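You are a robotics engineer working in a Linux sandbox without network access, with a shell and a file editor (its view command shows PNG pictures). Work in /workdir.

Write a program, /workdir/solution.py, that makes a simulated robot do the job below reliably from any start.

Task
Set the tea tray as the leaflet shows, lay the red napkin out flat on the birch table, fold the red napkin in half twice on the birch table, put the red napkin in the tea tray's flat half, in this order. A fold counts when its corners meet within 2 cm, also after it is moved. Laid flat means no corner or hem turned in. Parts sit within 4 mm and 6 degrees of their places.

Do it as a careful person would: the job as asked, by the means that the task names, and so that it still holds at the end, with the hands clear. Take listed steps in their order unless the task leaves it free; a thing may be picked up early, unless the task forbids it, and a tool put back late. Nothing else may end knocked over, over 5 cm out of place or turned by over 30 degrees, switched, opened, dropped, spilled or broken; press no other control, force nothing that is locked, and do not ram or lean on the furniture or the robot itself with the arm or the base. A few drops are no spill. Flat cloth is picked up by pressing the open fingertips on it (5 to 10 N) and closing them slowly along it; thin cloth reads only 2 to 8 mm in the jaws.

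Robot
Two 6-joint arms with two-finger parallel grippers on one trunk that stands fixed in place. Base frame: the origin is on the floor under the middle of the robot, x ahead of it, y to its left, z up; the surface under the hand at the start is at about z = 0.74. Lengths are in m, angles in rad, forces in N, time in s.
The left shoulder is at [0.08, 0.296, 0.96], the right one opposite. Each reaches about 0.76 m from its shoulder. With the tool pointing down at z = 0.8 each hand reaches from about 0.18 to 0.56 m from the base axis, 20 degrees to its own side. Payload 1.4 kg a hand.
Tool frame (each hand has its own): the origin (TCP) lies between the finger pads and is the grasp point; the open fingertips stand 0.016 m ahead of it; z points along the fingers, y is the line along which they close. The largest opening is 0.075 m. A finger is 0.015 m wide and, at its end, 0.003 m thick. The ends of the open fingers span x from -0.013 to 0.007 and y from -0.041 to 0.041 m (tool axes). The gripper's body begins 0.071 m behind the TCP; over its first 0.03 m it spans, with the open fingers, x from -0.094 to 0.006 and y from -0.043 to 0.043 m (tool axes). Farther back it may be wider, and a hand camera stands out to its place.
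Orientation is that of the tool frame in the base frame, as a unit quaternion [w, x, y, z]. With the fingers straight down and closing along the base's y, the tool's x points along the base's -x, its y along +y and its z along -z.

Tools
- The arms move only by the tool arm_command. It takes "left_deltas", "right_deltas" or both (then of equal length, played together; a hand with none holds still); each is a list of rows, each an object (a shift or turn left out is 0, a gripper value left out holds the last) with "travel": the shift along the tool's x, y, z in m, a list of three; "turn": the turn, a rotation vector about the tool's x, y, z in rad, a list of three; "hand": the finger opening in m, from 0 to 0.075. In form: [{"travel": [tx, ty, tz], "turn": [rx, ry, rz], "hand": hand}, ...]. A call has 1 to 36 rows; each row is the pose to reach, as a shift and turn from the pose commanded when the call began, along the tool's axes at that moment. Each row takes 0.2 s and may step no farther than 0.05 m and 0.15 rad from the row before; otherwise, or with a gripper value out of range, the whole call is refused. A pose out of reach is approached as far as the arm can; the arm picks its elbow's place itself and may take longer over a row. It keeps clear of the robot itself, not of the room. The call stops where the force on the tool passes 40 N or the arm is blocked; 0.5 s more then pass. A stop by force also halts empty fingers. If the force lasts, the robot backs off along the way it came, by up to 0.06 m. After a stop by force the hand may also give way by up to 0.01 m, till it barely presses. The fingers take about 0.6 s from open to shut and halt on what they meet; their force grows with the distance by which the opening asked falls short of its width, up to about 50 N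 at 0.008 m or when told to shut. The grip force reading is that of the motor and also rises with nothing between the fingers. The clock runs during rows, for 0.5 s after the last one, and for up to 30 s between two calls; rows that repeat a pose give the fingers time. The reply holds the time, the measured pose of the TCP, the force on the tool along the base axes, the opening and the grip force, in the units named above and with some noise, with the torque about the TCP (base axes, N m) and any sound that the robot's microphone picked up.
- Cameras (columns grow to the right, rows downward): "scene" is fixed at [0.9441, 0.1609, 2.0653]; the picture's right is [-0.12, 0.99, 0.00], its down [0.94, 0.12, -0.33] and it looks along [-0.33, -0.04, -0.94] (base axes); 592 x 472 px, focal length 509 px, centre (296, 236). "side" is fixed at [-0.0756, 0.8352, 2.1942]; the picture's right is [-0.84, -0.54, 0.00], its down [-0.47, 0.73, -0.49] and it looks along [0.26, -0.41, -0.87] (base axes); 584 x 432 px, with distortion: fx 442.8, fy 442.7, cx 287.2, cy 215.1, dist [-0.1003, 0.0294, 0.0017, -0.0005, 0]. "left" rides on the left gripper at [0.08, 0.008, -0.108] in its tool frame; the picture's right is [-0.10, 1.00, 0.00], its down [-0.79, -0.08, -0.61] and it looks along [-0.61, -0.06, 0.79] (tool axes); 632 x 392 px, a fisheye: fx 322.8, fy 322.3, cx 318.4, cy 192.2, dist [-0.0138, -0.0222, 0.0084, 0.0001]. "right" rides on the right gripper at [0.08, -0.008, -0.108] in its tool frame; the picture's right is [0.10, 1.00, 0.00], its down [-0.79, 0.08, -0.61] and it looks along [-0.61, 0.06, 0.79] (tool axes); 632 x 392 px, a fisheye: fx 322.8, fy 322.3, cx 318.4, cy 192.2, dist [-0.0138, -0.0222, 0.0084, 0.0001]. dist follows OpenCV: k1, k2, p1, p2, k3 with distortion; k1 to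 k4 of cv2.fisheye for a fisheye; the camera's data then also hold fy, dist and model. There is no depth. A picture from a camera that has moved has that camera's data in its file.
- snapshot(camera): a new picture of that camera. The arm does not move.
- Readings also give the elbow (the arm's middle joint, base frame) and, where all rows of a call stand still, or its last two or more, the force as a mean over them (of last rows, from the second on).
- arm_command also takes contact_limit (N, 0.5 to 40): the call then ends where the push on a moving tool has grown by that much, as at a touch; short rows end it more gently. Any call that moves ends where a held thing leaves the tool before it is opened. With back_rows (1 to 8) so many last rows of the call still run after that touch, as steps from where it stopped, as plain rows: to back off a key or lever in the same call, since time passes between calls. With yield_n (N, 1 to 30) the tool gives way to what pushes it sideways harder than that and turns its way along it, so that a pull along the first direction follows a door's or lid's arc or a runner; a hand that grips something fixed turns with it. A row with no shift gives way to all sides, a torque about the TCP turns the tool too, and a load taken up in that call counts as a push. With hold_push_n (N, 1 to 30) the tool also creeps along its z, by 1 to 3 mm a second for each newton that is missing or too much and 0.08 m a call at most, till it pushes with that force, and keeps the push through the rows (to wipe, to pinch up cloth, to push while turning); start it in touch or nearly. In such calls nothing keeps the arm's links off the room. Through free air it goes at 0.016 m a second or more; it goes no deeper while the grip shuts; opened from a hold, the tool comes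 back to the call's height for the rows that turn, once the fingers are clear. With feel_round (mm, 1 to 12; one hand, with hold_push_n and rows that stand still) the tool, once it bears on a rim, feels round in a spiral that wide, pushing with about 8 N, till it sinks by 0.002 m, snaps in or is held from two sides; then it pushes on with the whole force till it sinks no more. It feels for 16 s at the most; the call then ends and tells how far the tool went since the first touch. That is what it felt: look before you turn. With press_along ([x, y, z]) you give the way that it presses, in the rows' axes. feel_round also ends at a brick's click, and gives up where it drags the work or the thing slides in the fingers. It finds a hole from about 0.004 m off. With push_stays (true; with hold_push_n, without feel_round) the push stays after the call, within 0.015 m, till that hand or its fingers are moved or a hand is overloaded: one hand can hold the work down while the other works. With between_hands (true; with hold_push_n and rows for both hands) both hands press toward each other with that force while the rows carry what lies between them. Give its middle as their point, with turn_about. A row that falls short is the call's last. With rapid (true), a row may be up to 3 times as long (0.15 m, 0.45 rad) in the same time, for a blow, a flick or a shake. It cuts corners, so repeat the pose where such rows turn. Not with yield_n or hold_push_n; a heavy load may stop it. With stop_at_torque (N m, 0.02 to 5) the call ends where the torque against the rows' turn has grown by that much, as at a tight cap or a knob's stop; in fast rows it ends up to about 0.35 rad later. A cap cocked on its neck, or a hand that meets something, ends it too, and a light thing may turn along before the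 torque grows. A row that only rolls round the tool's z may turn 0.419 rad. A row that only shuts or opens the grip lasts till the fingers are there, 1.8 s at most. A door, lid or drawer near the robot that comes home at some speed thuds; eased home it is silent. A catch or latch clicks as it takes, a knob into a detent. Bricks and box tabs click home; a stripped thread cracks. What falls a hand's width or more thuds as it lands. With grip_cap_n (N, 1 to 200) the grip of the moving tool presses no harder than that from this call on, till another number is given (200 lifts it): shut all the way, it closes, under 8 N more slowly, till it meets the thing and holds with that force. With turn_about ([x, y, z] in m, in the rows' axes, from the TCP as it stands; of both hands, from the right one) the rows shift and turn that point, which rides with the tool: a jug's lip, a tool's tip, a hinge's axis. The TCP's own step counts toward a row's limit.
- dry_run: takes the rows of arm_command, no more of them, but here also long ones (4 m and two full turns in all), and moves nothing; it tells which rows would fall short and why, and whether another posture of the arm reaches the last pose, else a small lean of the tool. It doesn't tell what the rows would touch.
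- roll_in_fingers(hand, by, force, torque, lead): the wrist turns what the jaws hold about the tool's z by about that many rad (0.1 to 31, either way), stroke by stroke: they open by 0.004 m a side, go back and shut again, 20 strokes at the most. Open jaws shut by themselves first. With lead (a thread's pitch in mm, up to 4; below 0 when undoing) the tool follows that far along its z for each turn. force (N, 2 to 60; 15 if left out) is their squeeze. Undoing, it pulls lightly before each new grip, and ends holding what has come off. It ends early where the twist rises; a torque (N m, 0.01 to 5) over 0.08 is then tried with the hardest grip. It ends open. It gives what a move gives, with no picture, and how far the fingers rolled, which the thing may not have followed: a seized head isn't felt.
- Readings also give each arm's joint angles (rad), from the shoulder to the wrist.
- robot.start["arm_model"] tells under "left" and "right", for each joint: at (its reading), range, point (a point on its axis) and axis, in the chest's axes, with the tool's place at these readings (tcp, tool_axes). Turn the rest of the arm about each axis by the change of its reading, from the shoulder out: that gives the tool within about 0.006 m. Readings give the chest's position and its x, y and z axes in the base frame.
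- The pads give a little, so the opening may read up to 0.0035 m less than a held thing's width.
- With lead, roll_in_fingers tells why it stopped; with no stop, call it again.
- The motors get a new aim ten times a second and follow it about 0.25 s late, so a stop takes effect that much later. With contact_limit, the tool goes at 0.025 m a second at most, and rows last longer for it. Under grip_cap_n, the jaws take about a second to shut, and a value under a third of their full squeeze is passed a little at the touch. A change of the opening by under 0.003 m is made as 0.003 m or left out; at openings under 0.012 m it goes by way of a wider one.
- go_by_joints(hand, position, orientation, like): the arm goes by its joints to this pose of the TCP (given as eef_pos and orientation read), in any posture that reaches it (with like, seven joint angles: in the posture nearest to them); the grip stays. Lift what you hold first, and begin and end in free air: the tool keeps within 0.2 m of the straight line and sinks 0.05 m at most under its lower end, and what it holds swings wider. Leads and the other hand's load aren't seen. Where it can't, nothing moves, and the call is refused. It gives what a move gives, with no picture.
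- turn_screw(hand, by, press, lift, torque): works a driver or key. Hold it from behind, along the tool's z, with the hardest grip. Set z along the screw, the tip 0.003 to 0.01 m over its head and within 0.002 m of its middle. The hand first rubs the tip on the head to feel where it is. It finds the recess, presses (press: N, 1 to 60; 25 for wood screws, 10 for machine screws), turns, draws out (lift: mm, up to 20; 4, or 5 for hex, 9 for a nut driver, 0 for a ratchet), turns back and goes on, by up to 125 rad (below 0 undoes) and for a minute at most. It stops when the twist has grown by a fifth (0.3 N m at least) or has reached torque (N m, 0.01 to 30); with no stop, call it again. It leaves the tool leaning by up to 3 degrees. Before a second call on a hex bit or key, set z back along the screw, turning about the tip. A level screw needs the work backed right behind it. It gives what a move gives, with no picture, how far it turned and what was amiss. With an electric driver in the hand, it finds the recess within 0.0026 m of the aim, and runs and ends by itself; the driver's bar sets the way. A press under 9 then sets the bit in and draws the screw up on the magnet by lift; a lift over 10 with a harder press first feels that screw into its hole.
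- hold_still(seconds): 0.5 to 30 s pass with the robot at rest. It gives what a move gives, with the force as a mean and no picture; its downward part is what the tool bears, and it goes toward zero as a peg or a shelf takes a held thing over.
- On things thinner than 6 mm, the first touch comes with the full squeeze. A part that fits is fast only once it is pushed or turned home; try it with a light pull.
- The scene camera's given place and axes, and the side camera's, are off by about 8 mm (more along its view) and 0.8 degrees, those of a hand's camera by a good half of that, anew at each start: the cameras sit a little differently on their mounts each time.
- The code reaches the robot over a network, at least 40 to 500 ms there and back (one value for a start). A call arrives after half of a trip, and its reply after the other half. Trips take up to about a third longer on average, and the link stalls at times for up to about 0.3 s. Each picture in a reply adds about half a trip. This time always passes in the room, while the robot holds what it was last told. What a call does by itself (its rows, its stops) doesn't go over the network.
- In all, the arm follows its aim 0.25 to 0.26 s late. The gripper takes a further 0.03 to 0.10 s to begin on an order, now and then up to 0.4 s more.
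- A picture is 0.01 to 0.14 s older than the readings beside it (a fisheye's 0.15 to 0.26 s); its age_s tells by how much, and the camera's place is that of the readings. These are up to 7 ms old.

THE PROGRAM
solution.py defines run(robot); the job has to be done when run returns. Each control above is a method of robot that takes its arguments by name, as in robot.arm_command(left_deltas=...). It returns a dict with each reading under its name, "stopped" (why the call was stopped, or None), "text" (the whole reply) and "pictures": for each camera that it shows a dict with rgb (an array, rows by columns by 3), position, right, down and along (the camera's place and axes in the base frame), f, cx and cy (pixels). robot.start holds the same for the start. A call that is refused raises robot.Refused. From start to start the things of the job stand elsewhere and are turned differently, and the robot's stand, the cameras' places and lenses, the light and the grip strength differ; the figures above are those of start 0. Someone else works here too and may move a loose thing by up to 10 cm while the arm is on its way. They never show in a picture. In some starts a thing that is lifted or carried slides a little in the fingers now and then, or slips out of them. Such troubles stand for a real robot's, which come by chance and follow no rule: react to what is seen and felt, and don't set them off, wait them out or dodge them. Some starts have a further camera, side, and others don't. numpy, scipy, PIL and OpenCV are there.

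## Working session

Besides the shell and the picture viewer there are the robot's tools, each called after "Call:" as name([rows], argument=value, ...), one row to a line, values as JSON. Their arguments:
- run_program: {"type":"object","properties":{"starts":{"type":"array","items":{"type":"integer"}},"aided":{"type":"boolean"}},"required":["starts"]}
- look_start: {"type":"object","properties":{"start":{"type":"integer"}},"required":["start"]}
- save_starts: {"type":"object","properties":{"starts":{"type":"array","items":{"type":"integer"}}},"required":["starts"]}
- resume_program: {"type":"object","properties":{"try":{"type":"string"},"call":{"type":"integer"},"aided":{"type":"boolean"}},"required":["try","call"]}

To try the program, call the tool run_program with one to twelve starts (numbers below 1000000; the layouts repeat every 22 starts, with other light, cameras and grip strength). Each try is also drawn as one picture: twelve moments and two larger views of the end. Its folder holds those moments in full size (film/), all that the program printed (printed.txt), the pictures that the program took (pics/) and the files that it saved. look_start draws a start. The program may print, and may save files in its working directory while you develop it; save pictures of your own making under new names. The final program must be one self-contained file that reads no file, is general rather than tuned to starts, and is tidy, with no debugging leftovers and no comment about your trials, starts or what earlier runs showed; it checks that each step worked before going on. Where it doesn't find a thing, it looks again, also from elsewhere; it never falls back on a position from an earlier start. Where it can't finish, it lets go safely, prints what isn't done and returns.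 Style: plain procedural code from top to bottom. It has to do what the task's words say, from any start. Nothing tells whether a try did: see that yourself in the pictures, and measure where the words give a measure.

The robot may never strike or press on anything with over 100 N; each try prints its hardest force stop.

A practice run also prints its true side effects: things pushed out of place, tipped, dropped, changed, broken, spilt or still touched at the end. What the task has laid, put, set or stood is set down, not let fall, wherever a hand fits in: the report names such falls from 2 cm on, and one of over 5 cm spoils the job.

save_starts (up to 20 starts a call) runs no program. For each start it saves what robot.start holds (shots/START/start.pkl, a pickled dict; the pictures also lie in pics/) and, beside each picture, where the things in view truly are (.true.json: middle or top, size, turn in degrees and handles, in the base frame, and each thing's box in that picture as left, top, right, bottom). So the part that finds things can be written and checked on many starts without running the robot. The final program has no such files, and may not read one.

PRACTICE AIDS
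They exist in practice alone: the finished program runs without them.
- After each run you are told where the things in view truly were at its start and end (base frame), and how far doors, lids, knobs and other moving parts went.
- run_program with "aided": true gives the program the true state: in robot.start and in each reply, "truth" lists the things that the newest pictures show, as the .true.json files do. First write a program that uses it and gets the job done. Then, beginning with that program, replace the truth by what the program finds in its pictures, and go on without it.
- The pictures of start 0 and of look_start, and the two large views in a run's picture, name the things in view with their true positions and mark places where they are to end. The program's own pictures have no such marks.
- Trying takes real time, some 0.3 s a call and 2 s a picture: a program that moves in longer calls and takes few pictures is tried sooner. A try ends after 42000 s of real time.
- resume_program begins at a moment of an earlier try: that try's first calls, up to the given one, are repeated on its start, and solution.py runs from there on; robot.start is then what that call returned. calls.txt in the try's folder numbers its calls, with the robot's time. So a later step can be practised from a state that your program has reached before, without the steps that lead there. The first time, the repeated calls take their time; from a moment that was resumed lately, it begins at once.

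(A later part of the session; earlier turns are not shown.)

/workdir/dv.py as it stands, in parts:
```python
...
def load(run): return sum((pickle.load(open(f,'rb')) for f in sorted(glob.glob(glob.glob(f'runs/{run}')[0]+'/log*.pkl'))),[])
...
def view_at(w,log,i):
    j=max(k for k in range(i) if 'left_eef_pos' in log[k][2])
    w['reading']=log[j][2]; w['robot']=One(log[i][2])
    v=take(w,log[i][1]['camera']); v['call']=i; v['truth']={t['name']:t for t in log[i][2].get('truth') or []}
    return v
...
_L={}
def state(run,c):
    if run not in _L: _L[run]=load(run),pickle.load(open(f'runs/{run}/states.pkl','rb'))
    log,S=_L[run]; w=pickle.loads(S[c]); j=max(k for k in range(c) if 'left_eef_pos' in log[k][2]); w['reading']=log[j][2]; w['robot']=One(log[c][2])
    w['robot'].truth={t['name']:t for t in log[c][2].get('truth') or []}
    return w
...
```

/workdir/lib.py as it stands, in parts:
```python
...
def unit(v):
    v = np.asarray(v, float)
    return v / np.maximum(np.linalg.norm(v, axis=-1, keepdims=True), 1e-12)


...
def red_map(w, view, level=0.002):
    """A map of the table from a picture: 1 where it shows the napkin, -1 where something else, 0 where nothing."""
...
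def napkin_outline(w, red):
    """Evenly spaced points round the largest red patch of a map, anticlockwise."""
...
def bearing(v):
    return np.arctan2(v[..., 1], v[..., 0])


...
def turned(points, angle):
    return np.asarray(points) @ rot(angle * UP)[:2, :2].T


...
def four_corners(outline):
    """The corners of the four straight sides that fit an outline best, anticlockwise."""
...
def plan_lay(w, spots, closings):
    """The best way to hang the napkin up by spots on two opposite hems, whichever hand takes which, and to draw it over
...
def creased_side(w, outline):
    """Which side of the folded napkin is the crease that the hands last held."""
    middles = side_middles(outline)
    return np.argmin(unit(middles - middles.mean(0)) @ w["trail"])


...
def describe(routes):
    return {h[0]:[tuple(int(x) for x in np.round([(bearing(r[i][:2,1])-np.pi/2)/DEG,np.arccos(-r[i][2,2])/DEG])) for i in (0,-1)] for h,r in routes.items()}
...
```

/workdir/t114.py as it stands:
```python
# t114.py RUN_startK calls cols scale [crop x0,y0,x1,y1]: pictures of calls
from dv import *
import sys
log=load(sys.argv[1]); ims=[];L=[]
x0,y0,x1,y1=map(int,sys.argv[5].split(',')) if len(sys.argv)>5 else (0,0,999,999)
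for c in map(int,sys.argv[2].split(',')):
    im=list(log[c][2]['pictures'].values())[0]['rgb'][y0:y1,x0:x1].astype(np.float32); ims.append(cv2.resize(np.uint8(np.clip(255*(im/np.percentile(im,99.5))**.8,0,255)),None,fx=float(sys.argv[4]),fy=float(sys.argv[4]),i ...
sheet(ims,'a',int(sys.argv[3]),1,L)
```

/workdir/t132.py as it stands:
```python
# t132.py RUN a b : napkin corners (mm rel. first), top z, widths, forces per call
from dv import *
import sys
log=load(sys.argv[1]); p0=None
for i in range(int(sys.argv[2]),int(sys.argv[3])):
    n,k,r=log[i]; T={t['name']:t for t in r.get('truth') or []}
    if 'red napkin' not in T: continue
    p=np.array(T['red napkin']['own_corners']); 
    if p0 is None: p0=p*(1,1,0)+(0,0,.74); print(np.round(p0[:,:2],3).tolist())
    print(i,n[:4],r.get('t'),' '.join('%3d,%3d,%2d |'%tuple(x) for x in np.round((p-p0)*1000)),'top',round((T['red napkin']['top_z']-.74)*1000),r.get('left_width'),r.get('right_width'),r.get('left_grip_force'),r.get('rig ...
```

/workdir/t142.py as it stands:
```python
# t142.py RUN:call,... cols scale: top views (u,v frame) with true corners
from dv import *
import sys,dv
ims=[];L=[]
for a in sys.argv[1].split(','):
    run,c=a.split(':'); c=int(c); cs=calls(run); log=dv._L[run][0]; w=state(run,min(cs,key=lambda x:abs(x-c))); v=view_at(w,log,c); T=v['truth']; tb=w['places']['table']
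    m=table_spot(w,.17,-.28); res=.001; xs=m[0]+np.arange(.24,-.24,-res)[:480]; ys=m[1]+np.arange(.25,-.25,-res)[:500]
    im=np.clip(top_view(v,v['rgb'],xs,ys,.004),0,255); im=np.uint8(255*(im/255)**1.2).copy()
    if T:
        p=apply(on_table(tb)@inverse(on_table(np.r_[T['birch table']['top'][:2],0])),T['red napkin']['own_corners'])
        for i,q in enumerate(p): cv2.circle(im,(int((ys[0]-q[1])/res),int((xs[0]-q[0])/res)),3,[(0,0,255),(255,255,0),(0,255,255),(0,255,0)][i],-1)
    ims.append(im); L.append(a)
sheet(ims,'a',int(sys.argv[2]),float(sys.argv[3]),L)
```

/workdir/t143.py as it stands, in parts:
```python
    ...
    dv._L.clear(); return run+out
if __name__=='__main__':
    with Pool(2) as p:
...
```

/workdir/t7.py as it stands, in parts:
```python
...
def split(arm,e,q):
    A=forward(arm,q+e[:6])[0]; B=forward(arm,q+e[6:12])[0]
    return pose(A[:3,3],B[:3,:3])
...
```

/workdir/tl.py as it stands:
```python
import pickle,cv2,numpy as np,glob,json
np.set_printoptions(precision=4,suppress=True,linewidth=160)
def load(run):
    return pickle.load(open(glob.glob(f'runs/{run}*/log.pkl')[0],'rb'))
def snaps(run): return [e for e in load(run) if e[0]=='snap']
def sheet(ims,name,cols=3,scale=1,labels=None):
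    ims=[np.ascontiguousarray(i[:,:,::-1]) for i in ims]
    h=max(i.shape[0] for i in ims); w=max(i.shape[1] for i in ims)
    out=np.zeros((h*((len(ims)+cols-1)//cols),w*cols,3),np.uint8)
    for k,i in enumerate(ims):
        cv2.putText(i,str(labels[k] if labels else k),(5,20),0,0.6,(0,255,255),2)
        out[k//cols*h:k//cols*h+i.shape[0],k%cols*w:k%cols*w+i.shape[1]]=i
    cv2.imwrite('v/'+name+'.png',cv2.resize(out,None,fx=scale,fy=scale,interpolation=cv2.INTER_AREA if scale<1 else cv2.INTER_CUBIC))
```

Call:
resume_program(try="142_start425", call=627, aided=true)

```text
start 425: the program ran to its end; ended at 1306 s after 256 calls; force stops 0; side effects: none; picture: runs/143_start425/film.png
truly, at the start (base frame, m): wooden tea tray middle [0.664, 0.275, 0.751], turned -96.0 degrees; tea cup middle [0.444, 0.467, 0.784], turned -176.0 degrees; mint tea tin middle [0.41, 0.175, 0.775], turned -36.0 degrees; sugar pot middle [0.465, 0.104, 0.77], turned -90.0 degrees; tea infuser middle [0.406, 0.366, 0.771], turned 122.0 degrees; cup lid middle [0.468, 0.256, 0.763], turned -102.0 degrees; sugar pot lid middle [0.448, -0.021, 0.754], turned 94.0 degrees; red napkin middle [0.521, -0.326, 0.76], its own corners [[0.564, -0.22, 0.749], [0.545, -0.319, 0.741], [0.542, -0.467, 0.778], [0.465, -0.266, 0.741]], 32% lying open; birch table top [0.78, 0.07, 0.74], turned -90.0 degrees; tea tray's flat half top [0.656, 0.199, 0.745], turned -96.0 degrees; drying board middle [0.465, 0.24, 0.744], turned -90.0 degrees
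truly, at the end (base frame, m): wooden tea tray middle [0.664, 0.275, 0.751], turned -96.0 degrees; tea cup middle [0.625, 0.384, 0.781], turned 173.0 degrees; mint tea tin middle [0.732, 0.409, 0.775], turned 42.0 degrees; sugar pot middle [0.722, 0.33, 0.767], turned -62.0 degrees; tea infuser middle [0.625, 0.385, 0.8], turned 121.0 degrees; cup lid middle [0.626, 0.386, 0.835], turned -87.0 degrees; sugar pot lid middle [0.723, 0.33, 0.791], turned -179.0 degrees; red napkin middle [0.676, 0.21, 0.749], its own corners [[0.593, 0.149, 0.747], [0.602, 0.135, 0.746], [0.605, 0.134, 0.746], [0.593, 0.151, 0.75]], 26% lying open; birch table top [0.78, 0.07, 0.74], turned -90.0 degrees; tea tray's flat half top [0.656, 0.199, 0.745], turned -96.0 degrees; moisture meter middle [0.4, -0.717, 0.91], turned 90.0 degrees; copper watering jug middle [0.188, -0.781, 0.962], turned -70.0 degrees; soaking bowl middle [-0.02, -0.73, 0.928], turned 90.0 degrees; drying board middle [0.465, 0.24, 0.744], turned -90.0 degrees
```

```bash
cd /workdir; grep -v "look \|press \|above\|cloth shift\|fresh" runs/143*/dbg.txt | cut -c1-210 | head -80
```

```text
SHOT 5 flat t 878 open 0.99 top 8 sides [289, 293, 315, 307] diag [445, 405] z [1, 1, 1, 1] w [748, 751]
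CHECKPOINT flat0 call 5 t 877.6
FLAT [] 0.987 [312. 308. 307. 307.] [ 6.  5. 16.  2.] 11 far flat True
  slide 0.31 {'l': [(-45, 40), (-45, 40)], 'r': [(0, 30), (0, 30)]} {'l': [[0.18, -0.15], [0.14, -0.18], [0.11, -0.22]], 'r': [[0.17, -0.39], [0.22, -0.4], [0.27, -0.39]]}
SHOT 22 turn t 909 open 0.96 top 21 sides [274, 291, 309, 312] diag [443, 393] z [-1, 1, 1, 1] w [748, 751]
  slide 0.1 {'l': [(-15, 48), (-15, 48)], 'r': [(0, 30), (0, 30)]} {'l': [[0.21, -0.19], [0.15, -0.19], [0.1, -0.22]], 'r': [[0.18, -0.42], [0.23, -0.42], [0.28, -0.39]]}
SHOT 38 turn t 940 open 0.94 top 16 sides [285, 286, 305, 299] diag [432, 398] z [1, 1, 1, 1] w [748, 745]
SHOT 41 flat t 942 open 0.94 top 16 sides [285, 286, 305, 299] diag [432, 398] z [1, 1, 1, 1] w [748, 745]
CHECKPOINT flat1 call 41 t 941.7
FLAT ['turn'] 0.941 [292. 307. 295. 310.] [13.  3. 12.  4.] 10 far flat True
  slide 0.47 {'l': [(-45, 30), (-45, 30)], 'r': [(90, 0), (90, 0)]} {'l': [[0.1, -0.21], [0.03, -0.19]], 'r': [[0.09, -0.43], [0.03, -0.42]]}
SHOT 58 flat t 973 open 0.92 top 7 sides [302, 283, 312, 277] diag [419, 412] z [-46, -24, 1, 1] w [745, 751]
CHECKPOINT flat2 call 58 t 972.9
FLAT ['push'] 0.913 [273. 308. 294. 313.] [6. 7. 3. 4.] 5 far flat True
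  slide 0.48 {'r': [(-3, 30), (0, 30)]} {'r': [[0.19, -0.3], [0.12, -0.3], [0.27, -0.28]]}
SHOT 73 flat t 1002 open 1.0 top 6 sides [307, 313, 313, 312] diag [444, 437] z [1, 1, 1, 1] w [745, 751]
CHECKPOINT flat3 call 73 t 1001.9
FLAT ['dip'] 0.996 [311. 312. 307. 310.] [4. 7. 4. 5.] 5 far flat True
  fold 0 None
  slide 0.31 {'l': [(-45, 40), (-45, 40)], 'r': [(90, 0), (90, 0)]} {'l': [[0.16, -0.17], [0.13, -0.14]], 'r': [[0.15, -0.4], [0.16, -0.37]]}
  fold 0.41 {'l': [(-80, 30), (-147, 35)], 'r': [(-260, 10), (15, 36)]}
  pinch {'l': (0.0019, array([-0.2, -3.9,  4.1])), 'r': (0.0019, array([ 2. , -1.3,  2.9]))}
  taut 1 [307. 286. 282.]
SHOT 118 hang t 1094 open 0.14 top 188 sides [310, 33, 314, 19] diag [320, 305] z [31, 48, 64, 47] w [19, 19]
SHOT 121 laid t 1100 open 0.49 top 19 sides [312, 8, 314, 9] diag [316, 310] z [-15, 6, 6, -10] w [19, 19]
  let down [np.float64(0.04)]
  smooth 0.4 {'r': [(30, 30), (30, 30)]}
  !! 133 1112.0 ['right hand out of reach, approached as far as the arm can: row 1 (row 1: the arm would meet the other arm; short by 0.014 m and 0.0 rad)']
  !! 135 1114.1 ['right hand out of reach, approached as far as the arm can: row 1 (row 1: the arm would meet the other arm; short by 0.009 m and 0.0 rad)']
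SHOT 144 smooth t 1128 open 0.48 top 24 sides [314, 7, 316, 8] diag [319, 312] z [-7, 6, 6, -2] w [19, 32]
SHOT 146 smooth t 1131 open 0.49 top 26 sides [318, 4, 317, 8] diag [321, 313] z [-3, 1, 2, 1] w [19, 30]
  slid [ 10. -21.  -3.] [  3. -35.   0.]
  let down [np.float64(0.04)]
SHOT 162 fold1 t 1155 open 0.5 top 10 sides [316, 5, 315, 7] diag [319, 312] z [-4, 6, 6, 0] w [748, 751]
FOLD1 10:315 20:318 21:5 30:7 31:312 32:315 [154. 310. 152. 310.] 8 0.49
CHECKPOINT fold1_162 call 162 t 1154.9
  fold -0.19 {'l': [(-74, 40), (-75, 41)], 'r': [(-254, 40), (-255, 24)]}
  pinch {'l': (0.0022, array([ 2.3, -5.2,  3.1]))}
SHOT 190 ridge t 1194 open 0.42 top 78 sides [277, 5, 276, 6] diag [280, 272] z [1, 5, 6, 2] w [22, 680]
SHOT 192 astride t 1196 open 0.42 top 78 sides [275, 5, 274, 6] diag [279, 271] z [1, 5, 6, 2] w [22, 680]
SHOT 200 took t 1208 open 0.31 top 80 sides [193, 1, 177, 18] diag [195, 175] z [1, 7, 7, 3] w [22, 27]
SHOT 202 hang t 1213 open 0.06 top 193 sides [19, 2, 30, 16] diag [18, 31] z [39, 51, 49, 42] w [22, 27]
SHOT 205 laid t 1218 open 0.2 top 60 sides [12, 4, 13, 8] diag [13, 14] z [3, 1, 1, 4] w [22, 30]
  let down [np.float64(0.04), np.float64(0.04)]
  !! 213 1227.3 ['right hand out of reach, approached as far as the arm can: row 3 (row 3: joint 4 at its end (1 is at the shoulder); short by 0.01 m and 0.0 rad)']
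SHOT 219 fold2 t 1242 open 0.27 top 21 sides [10, 5, 14, 5] diag [13, 13] z [2, 1, 1, 5] w [751, 751]
FOLD2 10:9 20:13 21:4 30:4 31:12 32:14 [163. 149. 154. 152.] 9 0.246
CHECKPOINT fold2_219 call 219 t 1241.5
  to tray -0.06 {'l': [(-75, 30), (-122, 39)]}
  pinch {'l': (0.0027, array([-0.3, -5.6,  2.4]))}
SHOT 245 taken t 1283 open 0.24 top 29 sides [15, 4, 19, 5] diag [17, 17] z [3, 1, 1, 4] w [27, 751]
SHOT 247 hang t 1289 open 0.2 top 97 sides [16, 3, 22, 4] diag [19, 19] z [10, 9, 9, 12] w [27, 751]
SHOT 249 laid t 1293 open 0.23 top 40 sides [18, 3, 25, 5] diag [20, 22] z [7, 6, 6, 8] w [27, 751]
SHOT 256 tray t 1305 open 0.26 top 30 sides [17, 3, 21, 4] diag [19, 19] z [7, 6, 6, 10] w [748, 751]
TRAY 10:16 20:19 21:3 30:3 31:18 32:21 [174. 154. 151. 178.] 11 0.274
CHECKPOINT tray_256 call 256 t 1305.4
```

```bash
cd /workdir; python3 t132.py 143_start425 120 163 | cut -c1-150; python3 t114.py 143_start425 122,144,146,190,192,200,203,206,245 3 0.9
```

```text
[[0.355, -0.237], [0.655, -0.155], [0.658, -0.148], [0.355, -0.23]]
120 arm_ 1099.5   0,  0,-15 |   0,  0, 6 |   0,  0, 6 |   0,  0,-10 | top 19 0.0019 0.0019 60.3 60.4
121 snap None   0,  0,-15 |   0,  0, 6 |   0,  0, 6 |   0,  0,-10 | top 19 None None None None
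122 snap None   0,  0,-15 |   0,  0, 6 |   0,  0, 6 |   0,  0,-10 | top 19 None None None None
123 arm_ 1101.0  11,  6,-15 |   9,  3, 6 |   9,  3, 6 |   8,  5,-6 | top 22 0.0019 0.0076 60.2 0.1
124 arm_ 1101.8  11,  6,-15 |   9,  3, 6 |   9,  3, 6 |   7,  5,-5 | top 22 0.0019 0.0157 59.7 0.0
125 arm_ 1102.6  11,  6,-15 |   9,  4, 6 |   9,  3, 6 |   8,  5,-5 | top 22 0.0019 0.0235 60.1 0.0
126 arm_ 1103.4  11,  6,-15 |   9,  4, 6 |   9,  3, 6 |   8,  5,-5 | top 22 0.0019 0.0316 60.1 0.0
127 arm_ 1104.7  11,  6,-15 |   9,  4, 6 |   9,  3, 6 |   8,  5,-5 | top 22 0.0019 0.0397 59.5 0.0
128 arm_ 1105.6  11,  6,-15 |   9,  4, 6 |   9,  3, 6 |   8,  5,-5 | top 22 0.0019 0.0397 60.1 0.2
129 arm_ 1107.4  11,  6,-15 |   9,  4, 6 |   9,  3, 6 |   8,  5,-5 | top 22 0.0019 0.0397 59.4 0.0
130 hold 1108.5  11,  6,-15 |   9,  4, 6 |   9,  3, 6 |   8,  5,-5 | top 22 0.0019 0.0397 60.1 0.0
131 hold 1109.5  11,  6,-15 |   9,  4, 6 |   9,  3, 6 |   8,  5,-5 | top 22 0.0019 0.0397 60.3 0.1
132 hold 1110.6  11,  6,-15 |   9,  4, 6 |   9,  3, 6 |   8,  5,-5 | top 22 0.0019 0.0397 60.0 0.1
133 arm_ 1112.0  11,  6,-15 |  10,  4, 6 |  10,  3, 6 |   8,  5,-5 | top 23 0.0019 0.0032 59.9 0.0
134 arm_ 1113.3  11,  6,-15 |  10,  4, 6 |  10,  3, 6 |   8,  5,-5 | top 23 0.0019 0.0032 60.1 0.2
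135 arm_ 1114.1  11,  6,-15 |  10,  4, 6 |  10,  3, 6 |   8,  5,-5 | top 23 0.0019 0.0032 59.4 0.0
136 arm_ 1115.6  12,  6,-15 |  10,  4, 6 |  10,  3, 6 |   8,  5,-5 | top 23 0.0019 0.0032 60.4 0.0
137 arm_ 1119.4  12,  6,-15 |  10,  4, 6 |  10,  3, 6 |   8,  5,-5 | top 23 0.0019 0.0032 60.0 0.1
138 arm_ 1121.6  12,  6,-15 |  10,  4, 6 |  10,  3, 6 |   8,  5,-5 | top 23 0.0019 0.0032 59.7 0.0
139 hold 1122.7  12,  6,-15 |  10,  4, 6 |  10,  3, 6 |   8,  5,-5 | top 24 0.0019 0.0032 60.3 0.1
140 hold 1123.8  12,  6,-15 |  10,  4, 6 |  10,  3, 6 |   8,  5,-5 | top 24 0.0019 0.0032 60.4 0.0
141 arm_ 1125.8  13,  7,-15 |  11,  5, 6 |  11,  4, 6 |   9,  6,-4 | top 24 0.0019 0.0032 60.4 0.1
142 arm_ 1127.0  13,  7,-12 |  13,  6, 6 |  13,  5, 6 |  11,  6,-3 | top 24 0.0019 0.0032 60.1 0.1
143 arm_ 1128.1  12,  7,-7 |  15,  7, 6 |  15,  6, 6 |  13,  6,-2 | top 24 0.0019 0.0032 59.6 0.1
144 snap None  12,  7,-7 |  15,  7, 6 |  15,  6, 6 |  13,  6,-2 | top 24 None None None None
145 arm_ 1130.7  13,  7,-3 |  21,  3, 1 |  21, -2, 2 |  16,  6, 1 | top 26 0.0019 0.003 59.7 0.0
146 snap None  13,  7,-3 |  21,  3, 1 |  21, -2, 2 |  16,  6, 1 | top 26 None None None None
147 arm_ 1131.8  13,  7,-3 |  21,  3, 1 |  21, -2, 2 |  16,  6, 1 | top 26 0.0019 0.003 59.8 0.0
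148 arm_ 1133.6  13,  7,-4 |  19,  7, 6 |  17,  5, 6 |  15,  6, 1 | top 26 0.0019 0.0032 59.9 0.0
149 hold 1134.6  13,  7,-4 |  19,  7, 6 |  17,  5, 6 |  15,  6, 1 | top 26 0.0019 0.0032 60.5 0.0
150 hold 1135.7  13,  7,-4 |  19,  7, 6 |  17,  5, 6 |  15,  6, 1 | top 26 0.0019 0.0032 60.1 0.1
151 arm_ 1137.0  13,  7,-4 |  18,  6, 6 |  17,  4, 6 |  15,  6, 1 | top 16 0.0078 0.0032 0.1 0.0
152 arm_ 1138.3  13,  7,-4 |  18,  6, 6 |  17,  4, 6 |  15,  6, 0 | top 11 0.0159 0.0032 0.1 0.1
153 arm_ 1139.6  13,  7,-4 |  18,  6, 6 |  17,  4, 6 |  15,  6, 0 | top 10 0.0238 0.0032 0.0 0.2
154 arm_ 1141.0  13,  7,-4 |  18,  6, 6 |  17,  4, 6 |  15,  6, 0 | top 10 0.0319 0.0032 0.0 0.1
155 arm_ 1142.2  13,  7,-4 |  18,  6, 6 |  17,  4, 6 |  15,  6, 0 | top 10 0.0397 0.0032 0.2 0.0
156 arm_ 1143.2  13,  7,-4 |  18,  6, 6 |  17,  4, 6 |  15,  6, 0 | top 10 0.0397 0.0032 0.1 0.1
157 arm_ 1145.0  13,  7,-4 |  18,  6, 6 |  17,  4, 6 |  15,  6, 0 | top 10 0.0397 0.0032 0.0 0.0
158 hold 1146.1  13,  7,-4 |  18,  6, 6 |  17,  4, 6 |  15,  6, 0 | top 10 0.0397 0.0032 0.2 0.1
159 hold 1147.2  13,  7,-4 |  18,  6, 6 |  17,  4, 6 |  15,  6, 0 | top 10 0.0397 0.0032 0.0 0.1
160 arm_ 1154.9  13,  7,-4 |  18,  6, 6 |  17,  4, 6 |  15,  6, 0 | top 10 0.0748 0.0751 0.1 0.2
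161 snap None  13,  7,-4 |  18,  6, 6 |  17,  4, 6 |  15,  6, 0 | top 10 None None None None
162 snap None  13,  7,-4 |  18,  6, 6 |  17,  4, 6 |  15,  6, 0 | top 10 None None None None
```

View /workdir/v/a.png

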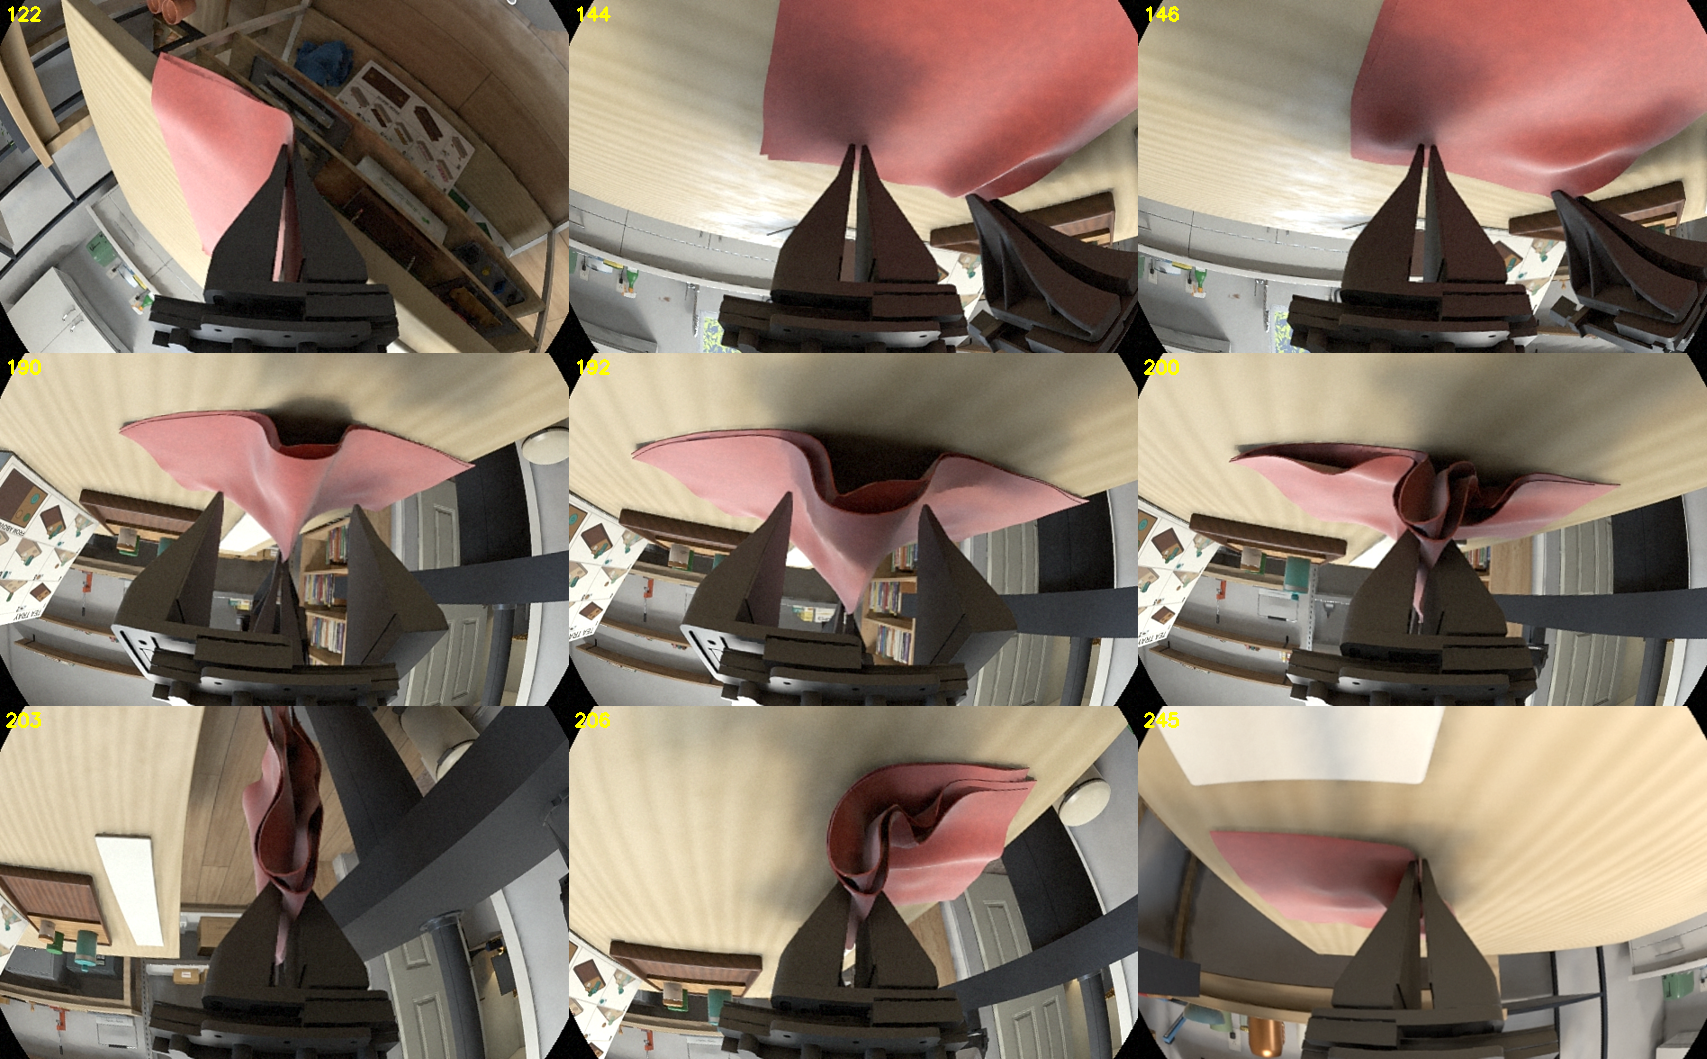

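```bash
cd /workdir; cat exp/p2.py; cat > t145.py <<'E'
# cache halves and quarters (w, red, outline) of runs
from dv import *
import sys,dv,os
C=pickle.load(open('halves.pkl','rb')) if os.path.exists('halves.pkl') else {}
for d in sum([sorted(glob.glob(f'runs/{r}*')) for r in sys.argv[1].split(',')],[]):
    run=d[5:]; S=[(int(l.split()[1]),l.split()[2]) for l in open(d+'/dbg.txt') if l.startswith('SHOT')]
    for c,t in S:
        if t in('fold1','fold2'):
            w=state(run,c); v=view_at(w,dv._L[run][0],c); red=red_map(w,v); w['robot']=None; w['reading']={k:x for k,x in w['reading'].items() if k!='pictures'}; C[run,t,c]=(w,np.int8(red),napkin_outline(w,red))
    dv._L.clear()
pickle.dump(C,open('halves.pkl','wb'))
E
python3 t145.py 141,142,143; grep -h -A3 "^BAD" runs/14[12]*/dbg.txt | grep "BAD\|hem\|shake" | cut -c1-160
cat > t146.py <<'E'
from dv import *
from multiprocessing import Pool
C=pickle.load(open('halves.pkl','rb'))
def f(k):
    w,red,o=C[k]; c=np.roll(four_corners(o),-creased_side(w,o),0); out=f"{k[0][9:]} {np.round(w['places']['table'][:2],2)} "
    along=unit(c[3]-c[2]); inw=turned(along,np.pi/2); a=bearing(along)
    for name,(i,j),cl in (('across',(.025,.03),(a+np.pi/2,a+np.pi/2)),('along',(.045,.025),(a,a)),('diag',(.035,.035),(a+np.pi/4,a+np.pi/4)),('diag2',(.035,.035),(a-np.pi/4,a-np.pi/4))):
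        m,R=plan_lay(w,np.array([c[2]+i*along+j*inw,c[3]-i*along+j*inw]),cl); out+=f" {name} {m:.2f} "+(str(describe(R)).replace(' ','') if R else '')
    return out
if __name__=='__main__':
    K=[k for k in C if k[1]=='fold1']
    with Pool(2) as p:
        for o in p.imap(f,K[::2]): print(o,flush=True)
E
time python3 t146.py
```

```text
def begin(robot):
    w=make_world(robot); views=calibrate(w)
    for n in PARTS:
        t=robot.truth.get(n)
        if t: w['parts'][n]=pose(np.array(t['centre'])-UP*height(n)/2+np.r_[w['places']['table'][:2]-robot.truth['birch table']['top'][:2],0])
    return w
def run(robot):
    global RIDGE_SLOPE,CORNER_INSET
    n=start_number(); RIDGE_SLOPE=(13,22)[n%2]*DEG; CORNER_INSET=(.013,.017,.021)[n%3]; print('RESULT variant',n%2,CORNER_INSET)
    w=begin(robot)
    fold_twice(w)
    put_in_tray(w)
BAD first fold
  hem 1 [[-0.01, -0.3], [0.27, -0.21]] -4.0 {'l': [(-172, 30), (-119, 10)], 'r': [(24, 40), (-89, 40)]}
  shake 0.82 {'r': [(0, 30), (0, 0)]}
BAD first fold
  hem 1 [[0.05, -0.33], [0.3, -0.11]] -0.64 {'r': [(34, 10), (-91, 18)], 'l': [(-150, 40), (74, 30)]}
BAD second fold
  shake 1.0 {'l': [(45, 0), (45, 0)]}
BAD second fold
  shake 1.0 {'l': [(-60, 0), (-60, 0)]}
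BAD second fold
BAD second fold
  shake 0.82 {'r': [(60, 30), (60, 20)]}
396 [0.63 0.17]  across -inf  along -0.10 {'l':[(-58,48),(-90,48)],'r':[(-58,20),(-90,36)]} diag -inf  diag2 -inf 
399 [0.63 0.11]  across -inf  along -inf  diag -0.85 {'r':[(-15,10),(-91,18)],'l':[(-15,48),(-91,33)]} diag2 -0.34 {'l':[(-90,40),(-74,35)],'r':[(75,48),(89,48)]}
401 [0.73 0.12]  across -inf  along 0.18 {'r':[(-238,0),(89,0)],'l':[(-43,40),(-76,40)]} diag 0.31 {'r':[(-13,0),(-91,0)],'l':[(-13,40),(-91,40)]} diag2 0.24 {'l':[(-88,40),(-76,40)],'r':[(77,40),(89,40)]}
403 [0.78 0.08]  across -inf  along -inf  diag -0.06 {'l':[(-27,48),(-89,30)],'r':[(-27,40),(-89,40)]} diag2 0.20 {'l':[(-102,40),(-74,30)],'r':[(63,40),(-269,20)]}
405 [0.64 0.17]  across -inf  along -0.18 {'r':[(-239,0),(-269,15)],'l':[(-59,48),(-89,50)]} diag -0.18 {'r':[(-14,0),(-89,15)],'l':[(-14,48),(-89,50)]} diag2 -0.26 {'l':[(-104,48),(-89,50)],'r':[(61,40),(75,30)]}
407 [0.74 0.11]  across -inf  along 0.13 {'r':[(-231,0),(89,0)],'l':[(-36,40),(-76,40)]} diag 0.18 {'r':[(-6,0),(-91,0)],'l':[(-21,40),(-106,40)]} diag2 -1.23 {'l':[(69,40),(59,20)],'r':[(69,40),(74,40)]}
408 [0.68 0.13]  across -inf  along -0.10 {'r':[(-238,0),(-269,0)],'l':[(-58,48),(-89,48)]} diag -0.10 {'r':[(-13,0),(-89,0)],'l':[(-13,48),(-89,48)]} diag2 -0.20 {'l':[(-88,40),(-74,40)],'r':[(77,48),(-269,30)]}
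410 [0.68 0.24]  across -inf  along -0.01 {'r':[(-239,0),(-268,0)],'l':[(-44,40),(-73,40)]} diag 0.18 {'r':[(-14,0),(-88,0)],'l':[(-29,40),(-103,40)]} diag2 -0.10 {'l':[(61,30),(77,30)],'r':[(76,48),(-268,48)]}
412 [0.68 0.17]  across -inf  along -0.10 {'r':[(-238,0),(-270,0)],'l':[(-58,48),(-90,48)]} diag -0.10 {'r':[(-13,0),(-90,0)],'l':[(-13,48),(-90,48)]} diag2 -0.18 {'l':[(-88,40),(-75,40)],'r':[(77,48),(-270,40)]}
414 [0.63 0.12]  across -inf  along -inf  diag -inf  diag2 -0.17 {'l':[(-107,48),(-90,33)],'r':[(73,40),(90,25)]}
415 [0.67 0.22]  across -inf  along -0.33 {'r':[(-238,0),(-270,0)],'l':[(-58,48),(-90,48)]} diag -0.10 {'r':[(-13,0),(-90,0)],'l':[(-13,48),(-90,48)]} diag2 -0.17 {'l':[(-88,40),(-75,40)],'r':[(77,48),(-270,48)]}
417 [0.68 0.17]  across -1.07 {'l':[(2,40),(-105,40)],'r':[(32,40),(-75,40)]} along -inf  diag -0.10 {'r':[(-28,0),(-90,0)],'l':[(-28,48),(-90,48)]} diag2 0.35 {'l':[(62,20),(75,27)],'r':[(62,40),(90,40)]}
425 [0.78 0.08]  across -4.60 {'l':[(-181,30),(-119,10)],'r':[(14,40),(-89,40)]} along -inf  diag -0.16 {'l':[(-31,48),(-89,30)],'r':[(-31,40),(-89,40)]} diag2 0.20 {'l':[(-106,40),(-74,30)],'r':[(59,40),(-269,20)]}
real	0m5.756s
user	0m9.814s
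sys	0m0.318s
```

```bash
cd /workdir && sed -n 414,558p runs/142_start416/dbg.txt | grep -v "look \|press \|above\|cloth shift\|fresh\|SHOT.* flat" | cut -c1-250 | head -70; python3 t142.py $(grep "CHECKPOINT flat" runs/142_start416/dbg.txt | tail -12 | awk '{printf "%s142_start416:%s",(NR>1?",":""),$4}') 6 0.6
```

```text
BAD second fold
  shake 0.82 {'r': [(60, 30), (60, 20)]}
  pinch {'r': (0.0, array([ 3.5,  2.4, -1.3]))}
CHECKPOINT flat0 call 778 t 1331.4
FLAT [] 0.314 [241. 303. 144. 155.] [  1. 124.   4.   3.] 66 far flat False
  slide 0.61 {'r': [(0, 10), (0, 10)]} {'r': [[0.15, -0.2], [0.15, -0.2], [0.26, -0.28]]}
CHECKPOINT flat1 call 794 t 1363.7
FLAT ['draw'] 0.314 [235. 293. 145. 159.] [  3. 121.   3.   5.] 65 far flat False
  slide 0.62 {'r': [(75, 0), (75, 0)]} {'r': [[0.15, -0.27], [0.08, -0.49]]}
CHECKPOINT flat2 call 810 t 1399.0
FLAT ['spread'] 0.314 [239. 297. 145. 157.] [  2. 125.   4.   7.] 64 far flat False
  slide -inf {'l': [(90, 40), (90, 40)], 'r': [(75, 0), (75, 0)]} {'l': [[0.19, -0.43], [0.03, -0.21], [0.16, -0.21]], 'r': [[0.16, -0.54], [0.03, -0.38], [0.16, -0.38]]}
CHECKPOINT flat3 call 813 t 1401.4
FLAT ['comb'] 0.314 [237. 295. 145. 157.] [  2. 124.   4.   8.] 64 far flat False
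  hem 0.24 [[0.28, -0.53], [0.08, -0.4]] -inf None
  hem 0.14 [[0.04, -0.51], [0.28, -0.53]] -inf None
  hem 0.12 [[0.22, -0.39], [0.04, -0.51]] -inf None
  hem 0.06 [[0.08, -0.4], [0.14, -0.57]] -inf None
CHECKPOINT flat4 call 816 t 1403.7
FLAT ['miss'] 0.314 [238. 296. 145. 157.] [  2. 124.   4.   8.] 63 far flat False
  slide 0.62 {'r': [(75, 0), (75, 0)]} {'r': [[0.09, -0.42], [0.08, -0.15]]}
CHECKPOINT flat5 call 832 t 1439.6
FLAT ['spread'] 0.316 [257. 307. 144. 153.] [  5. 139.   4.   6.] 67 far flat False
  slide 0.52 {'l': [(60, 20), (60, 20)], 'r': [(-15, 20), (-15, 20)]} {'l': [[0.19, -0.16], [0.03, -0.2], [0.16, -0.2]], 'r': [[0.14, -0.27], [0.02, -0.37], [0.15, -0.37]]}
CHECKPOINT flat6 call 850 t 1481.1
FLAT ['comb'] 0.309 [277. 316. 148. 156.] [  3. 175.   2.   3.] 76 far flat False
  hem 0.25 [[0.16, -0.39], [0.18, -0.18]] 0.09 {'r': [(18, 20), (-105, 21)], 'l': [(-66, 30), (59, 13)]}
  hem 0.18 [[0.18, -0.18], [0.03, -0.33]] -inf None
  hem 0.16 [[0.03, -0.33], [0.26, -0.3]] -2.38 {'l': [(-168, 10), (-135, 40)], 'r': [(47, 10), (-30, 10)]}
  hem 0.13 [[0.26, -0.3], [0.05, -0.22]] -0.91 {'r': [(-244, 20), (-107, 40)], 'l': [(-21, 20), (67, 19)]}
  pinch {'r': (0.0019, array([-2.1,  2. ,  0.3])), 'l': (0.0019, array([  3. , -11.4,   3.6]))}
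  taut 1 [186. 165. 241.]
SHOT 876 hang t 1531 open 0.15 top 329 sides [219, 126, 114, 116] diag [135, 239] z [77, 289, 189, 88] w [18, 19]
  lying True 10
SHOT 881 laid t 1539 open 0.36 top 55 sides [234, 123, 110, 122] diag [150, 226] z [5, 55, 1, 1] w [18, 19]
  !! 887 1548.0 ['left hand out of reach, approached as far as the arm can: row 5 (row 5: joint 4 at its end (1 is at the shoulder); short by 0.027 m and 0.07 rad)']
  !! 889 1553.0 ['left hand out of reach, approached as far as the arm can: row 1 (row 1: joint 4 at its end (1 is at the shoulder); short by 0.004 m and 0.0 rad)']
CHECKPOINT flat7 call 893 t 1559.7
FLAT ['lay'] 0.398 [169. 273. 192. 194.] [32. 19.  7. 10.] 27 far flat False
  slide 0.61 {'r': [(0, 10), (0, 10)]} {'r': [[0.14, -0.3], [0.14, -0.3], [0.25, -0.28]]}
CHECKPOINT flat8 call 909 t 1590.7
FLAT ['draw'] 0.451 [136. 304. 199. 230.] [ 4.  2. 20.  5.] 12 far flat False
  hem 0.3 [[0.1, -0.42], [0.35, -0.26]] -inf None
  hem 0.12 [[0.35, -0.26], [0.21, -0.15]] -0.38 {'r': [(-227, 10), (-90, 10)], 'l': [(-43, 40), (60, 0)]}
  hem 0.06 [[0.21, -0.15], [0.04, -0.31]] -inf None
  !! 927 1629.6 ['stopped in row 1 (left hand): the held thing left the tool; the commanded pose is now the measured one']
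  pinch {'r': (0.0019, array([1.2, 0.1, 2.8])), 'l': (0.0029, array([ 3.9, -3.2,  3.2]))}
  taut 2 [214. 193. 234.]
SHOT 937 hang t 1648 open 0.15 top 336 sides [190, 153, 178, 161] diag [234, 249] z [283, 94, 124, 302] w [27, 21]
  lying True 9
SHOT 942 laid t 1657 open 0.32 top 73 sides [172, 137, 146, 194] diag [223, 229] z [24, 1, 1, 56] w [16, 21]
  !! 944 1659.8 ["left hand out of reach, approached as far as the arm can: row 1 (row 1: the arm can't take that pose from this posture; short by 0.0 m and 0.087 rad)"]
CHECKPOINT flat9 call 951 t 1672.6
FLAT ['lay'] 0.307 [178. 199. 123. 207.] [ 2.  1.  9. 10.] 20 far flat False
  slide 0.62 {'r': [(0, 0), (0, 0)]} {'r': [[0.08, -0.32], [0.08, -0.32], [0.2, -0.27]]}
CHECKPOINT flat10 call 967 t 1703.2
FLAT ['draw'] 0.299 [184. 195. 103. 230.] [6. 1. 7. 7.] 20 far flat False
  slide 0.62 {'r': [(75, 0), (75, 0)]} {'r': [[0.15, -0.37], [0.08, -0.49]]}
CHECKPOINT flat11 call 983 t 1737.2
FLAT ['spread'] 0.303 [194. 192. 105. 244.] [12.  0.  8.  6.] 20 far flat False
  slide 0.28 {'l': [(-60, 40), (-60, 40)], 'r': [(-15, 20), (-15, 20)]} {'l': [[0.19, -0.32], [0.03, -0.16], [0.14, -0.16]], 'r': [[0.16, -0.43], [0.02, -0.33], [0.13, -0.33]]}
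Traceback (most recent call last):
  File "solution.py", line 2811, in run
    fold_twice(w)
    ~~~~~~~~~~^^^
  File "solution.py", line 2754, in fold_twice
    red, outline = fold_again(w, *fold_once(w))
                                  ~~~~~~~~~^^^
  File "solution.py", line 2726, in fold_once
    red, outline = lay_flat(w)
```

View /workdir/v/a.png

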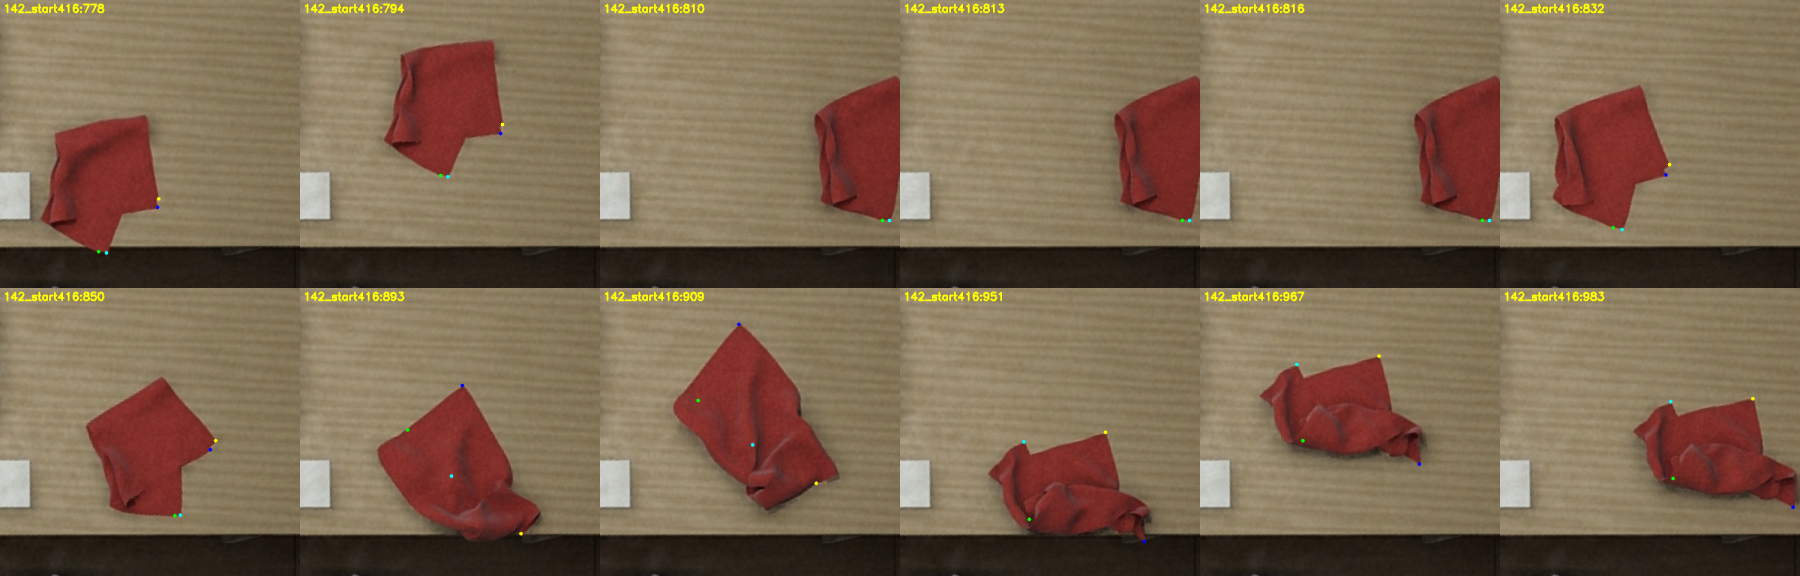

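```bash
cd /workdir && for t in FOLD1 FOLD2; do for d in runs/123_* runs/14[123]_*; do grep -h "^$t" $d/dbg.txt | python3 -c "
import sys,re
for l in sys.stdin:
    g=sorted(map(int,re.findall(r':(\d+)',l))); print('${d: -3}', g[1] if l[4]=='1' else g[-1], re.sub(r'\.(?=[ \]])','',l[l.find('['):].strip()), end=' | ')
"; done; echo; echo; done
```

```text
341 13 [152 314 153 313] 3 0.498 | 345 11 [155 314 151 315] 5 0.5 | 346 15 [155 323 152 314] 6 0.507 | 347 5 [154 309 154 316] 3 0.499 | 348 27 [150 302 154 313] 5 0.485 | 350 9 [155 316 154 315] 4 0.506 | 351 11 [152 314 154 314] 3 0.5 | 354 9 [150 312 150 313] 5 0.49 | 359 16 [153 284 150 284] 4 0.447 | 360 36 [156 336 153 310] 19 0.509 | 396 13 [153 310 153 313] 3 0.496 | 398 14 [154 317 155 312] 5 0.505 | 399 18 [156 319 153 315] 4 0.508 | 400 10 [154 316 155 314] 4 0.506 | 401 5 [153 313 153 309] 4 0.494 | 402 8 [154 310 151 316] 4 0.497 | 403 14 [154 310 133 312] 20 0.445 | 404 7 [155 313 153 317] 3 0.506 | 405 12 [155 313 154 314] 5 0.503 | 406 8 [154 310 153 315] 6 0.497 | 407 55 [155 341 103 345] 33 0.425 | 408 10 [154 314 154 313] 3 0.503 | 408 4 [155 312 155 315] 3 0.506 | 409 16 [154 314 152 314] 4 0.5 | 410 8 [154 314 155 316] 2 0.505 | 411 21 [153 320 151 314] 7 0.501 | 412 7 [155 312 153 316] 3 0.502 | 413 10 [156 316 154 315] 4 0.509 | 414 3 [152 311 153 316] 5 0.497 | 415 23 [147 322 145 314] 13 0.478 | 415 8 [155 316 153 317] 4 0.506 | 416 10 [154 314 153 314] 4 0.501 | 417 20 [152 315 151 312] 6 0.492 | 429 10 [152 313 152 312] 4 0.493 | 425 7 [154 310 152 310] 8 0.49 | 

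341 13 [160 148 149 155] 4 0.243 | 345 17 [159 159 150 149] 7 0.245 | 347 8 [158 154 151 154] 3 0.247 | 348 11 [150 150 152 160] 10 0.241 | 350 12 [154 151 155 160] 6 0.248 | 351 11 [152 150 149 161] 5 0.242 | 354 14 [154 156 151 157] 3 0.249 | 396 15 [163 157 148 151] 4 0.247 | 398 24 [167 156 150 152] 10 0.253 | 399 19 [154 150 151 157] 5 0.242 | 400 7 [148 152 156 156] 3 0.244 | 401 8 [155 153 151 157] 3 0.246 | 402 8 [154 150 152 154] 3 0.241 | 404 9 [157 154 154 157] 3 0.251 | 405 12 [157 146 151 154] 4 0.239 | 406 11 [159 153 150 149] 6 0.241 | 408 62 [163 145 160 207] 25 0.271 | 408 7 [156 151 158 157] 2 0.251 | 409 18 [160 150 157 165] 6 0.258 | 410 10 [161 156 150 158] 5 0.253 | 411 27 [165 156 147 158] 5 0.252 | 412 12 [145 151 154 158] 4 0.239 | 413 5 [159 154 152 158] 4 0.252 | 414 3 [158 144 153 155] 4 0.241 | 415 69 [128 156 184 165] 21 0.24 | 415 103 [159 134 139 216] 35 0.224 | 416 133 [237 302 146 154] 65 0.314 | 417 14 [148 153 153 155] 3 0.24 | 429 15 [160 148 148 155] 5 0.242 | 425 14 [163 149 154 152] 9 0.246 | 
```

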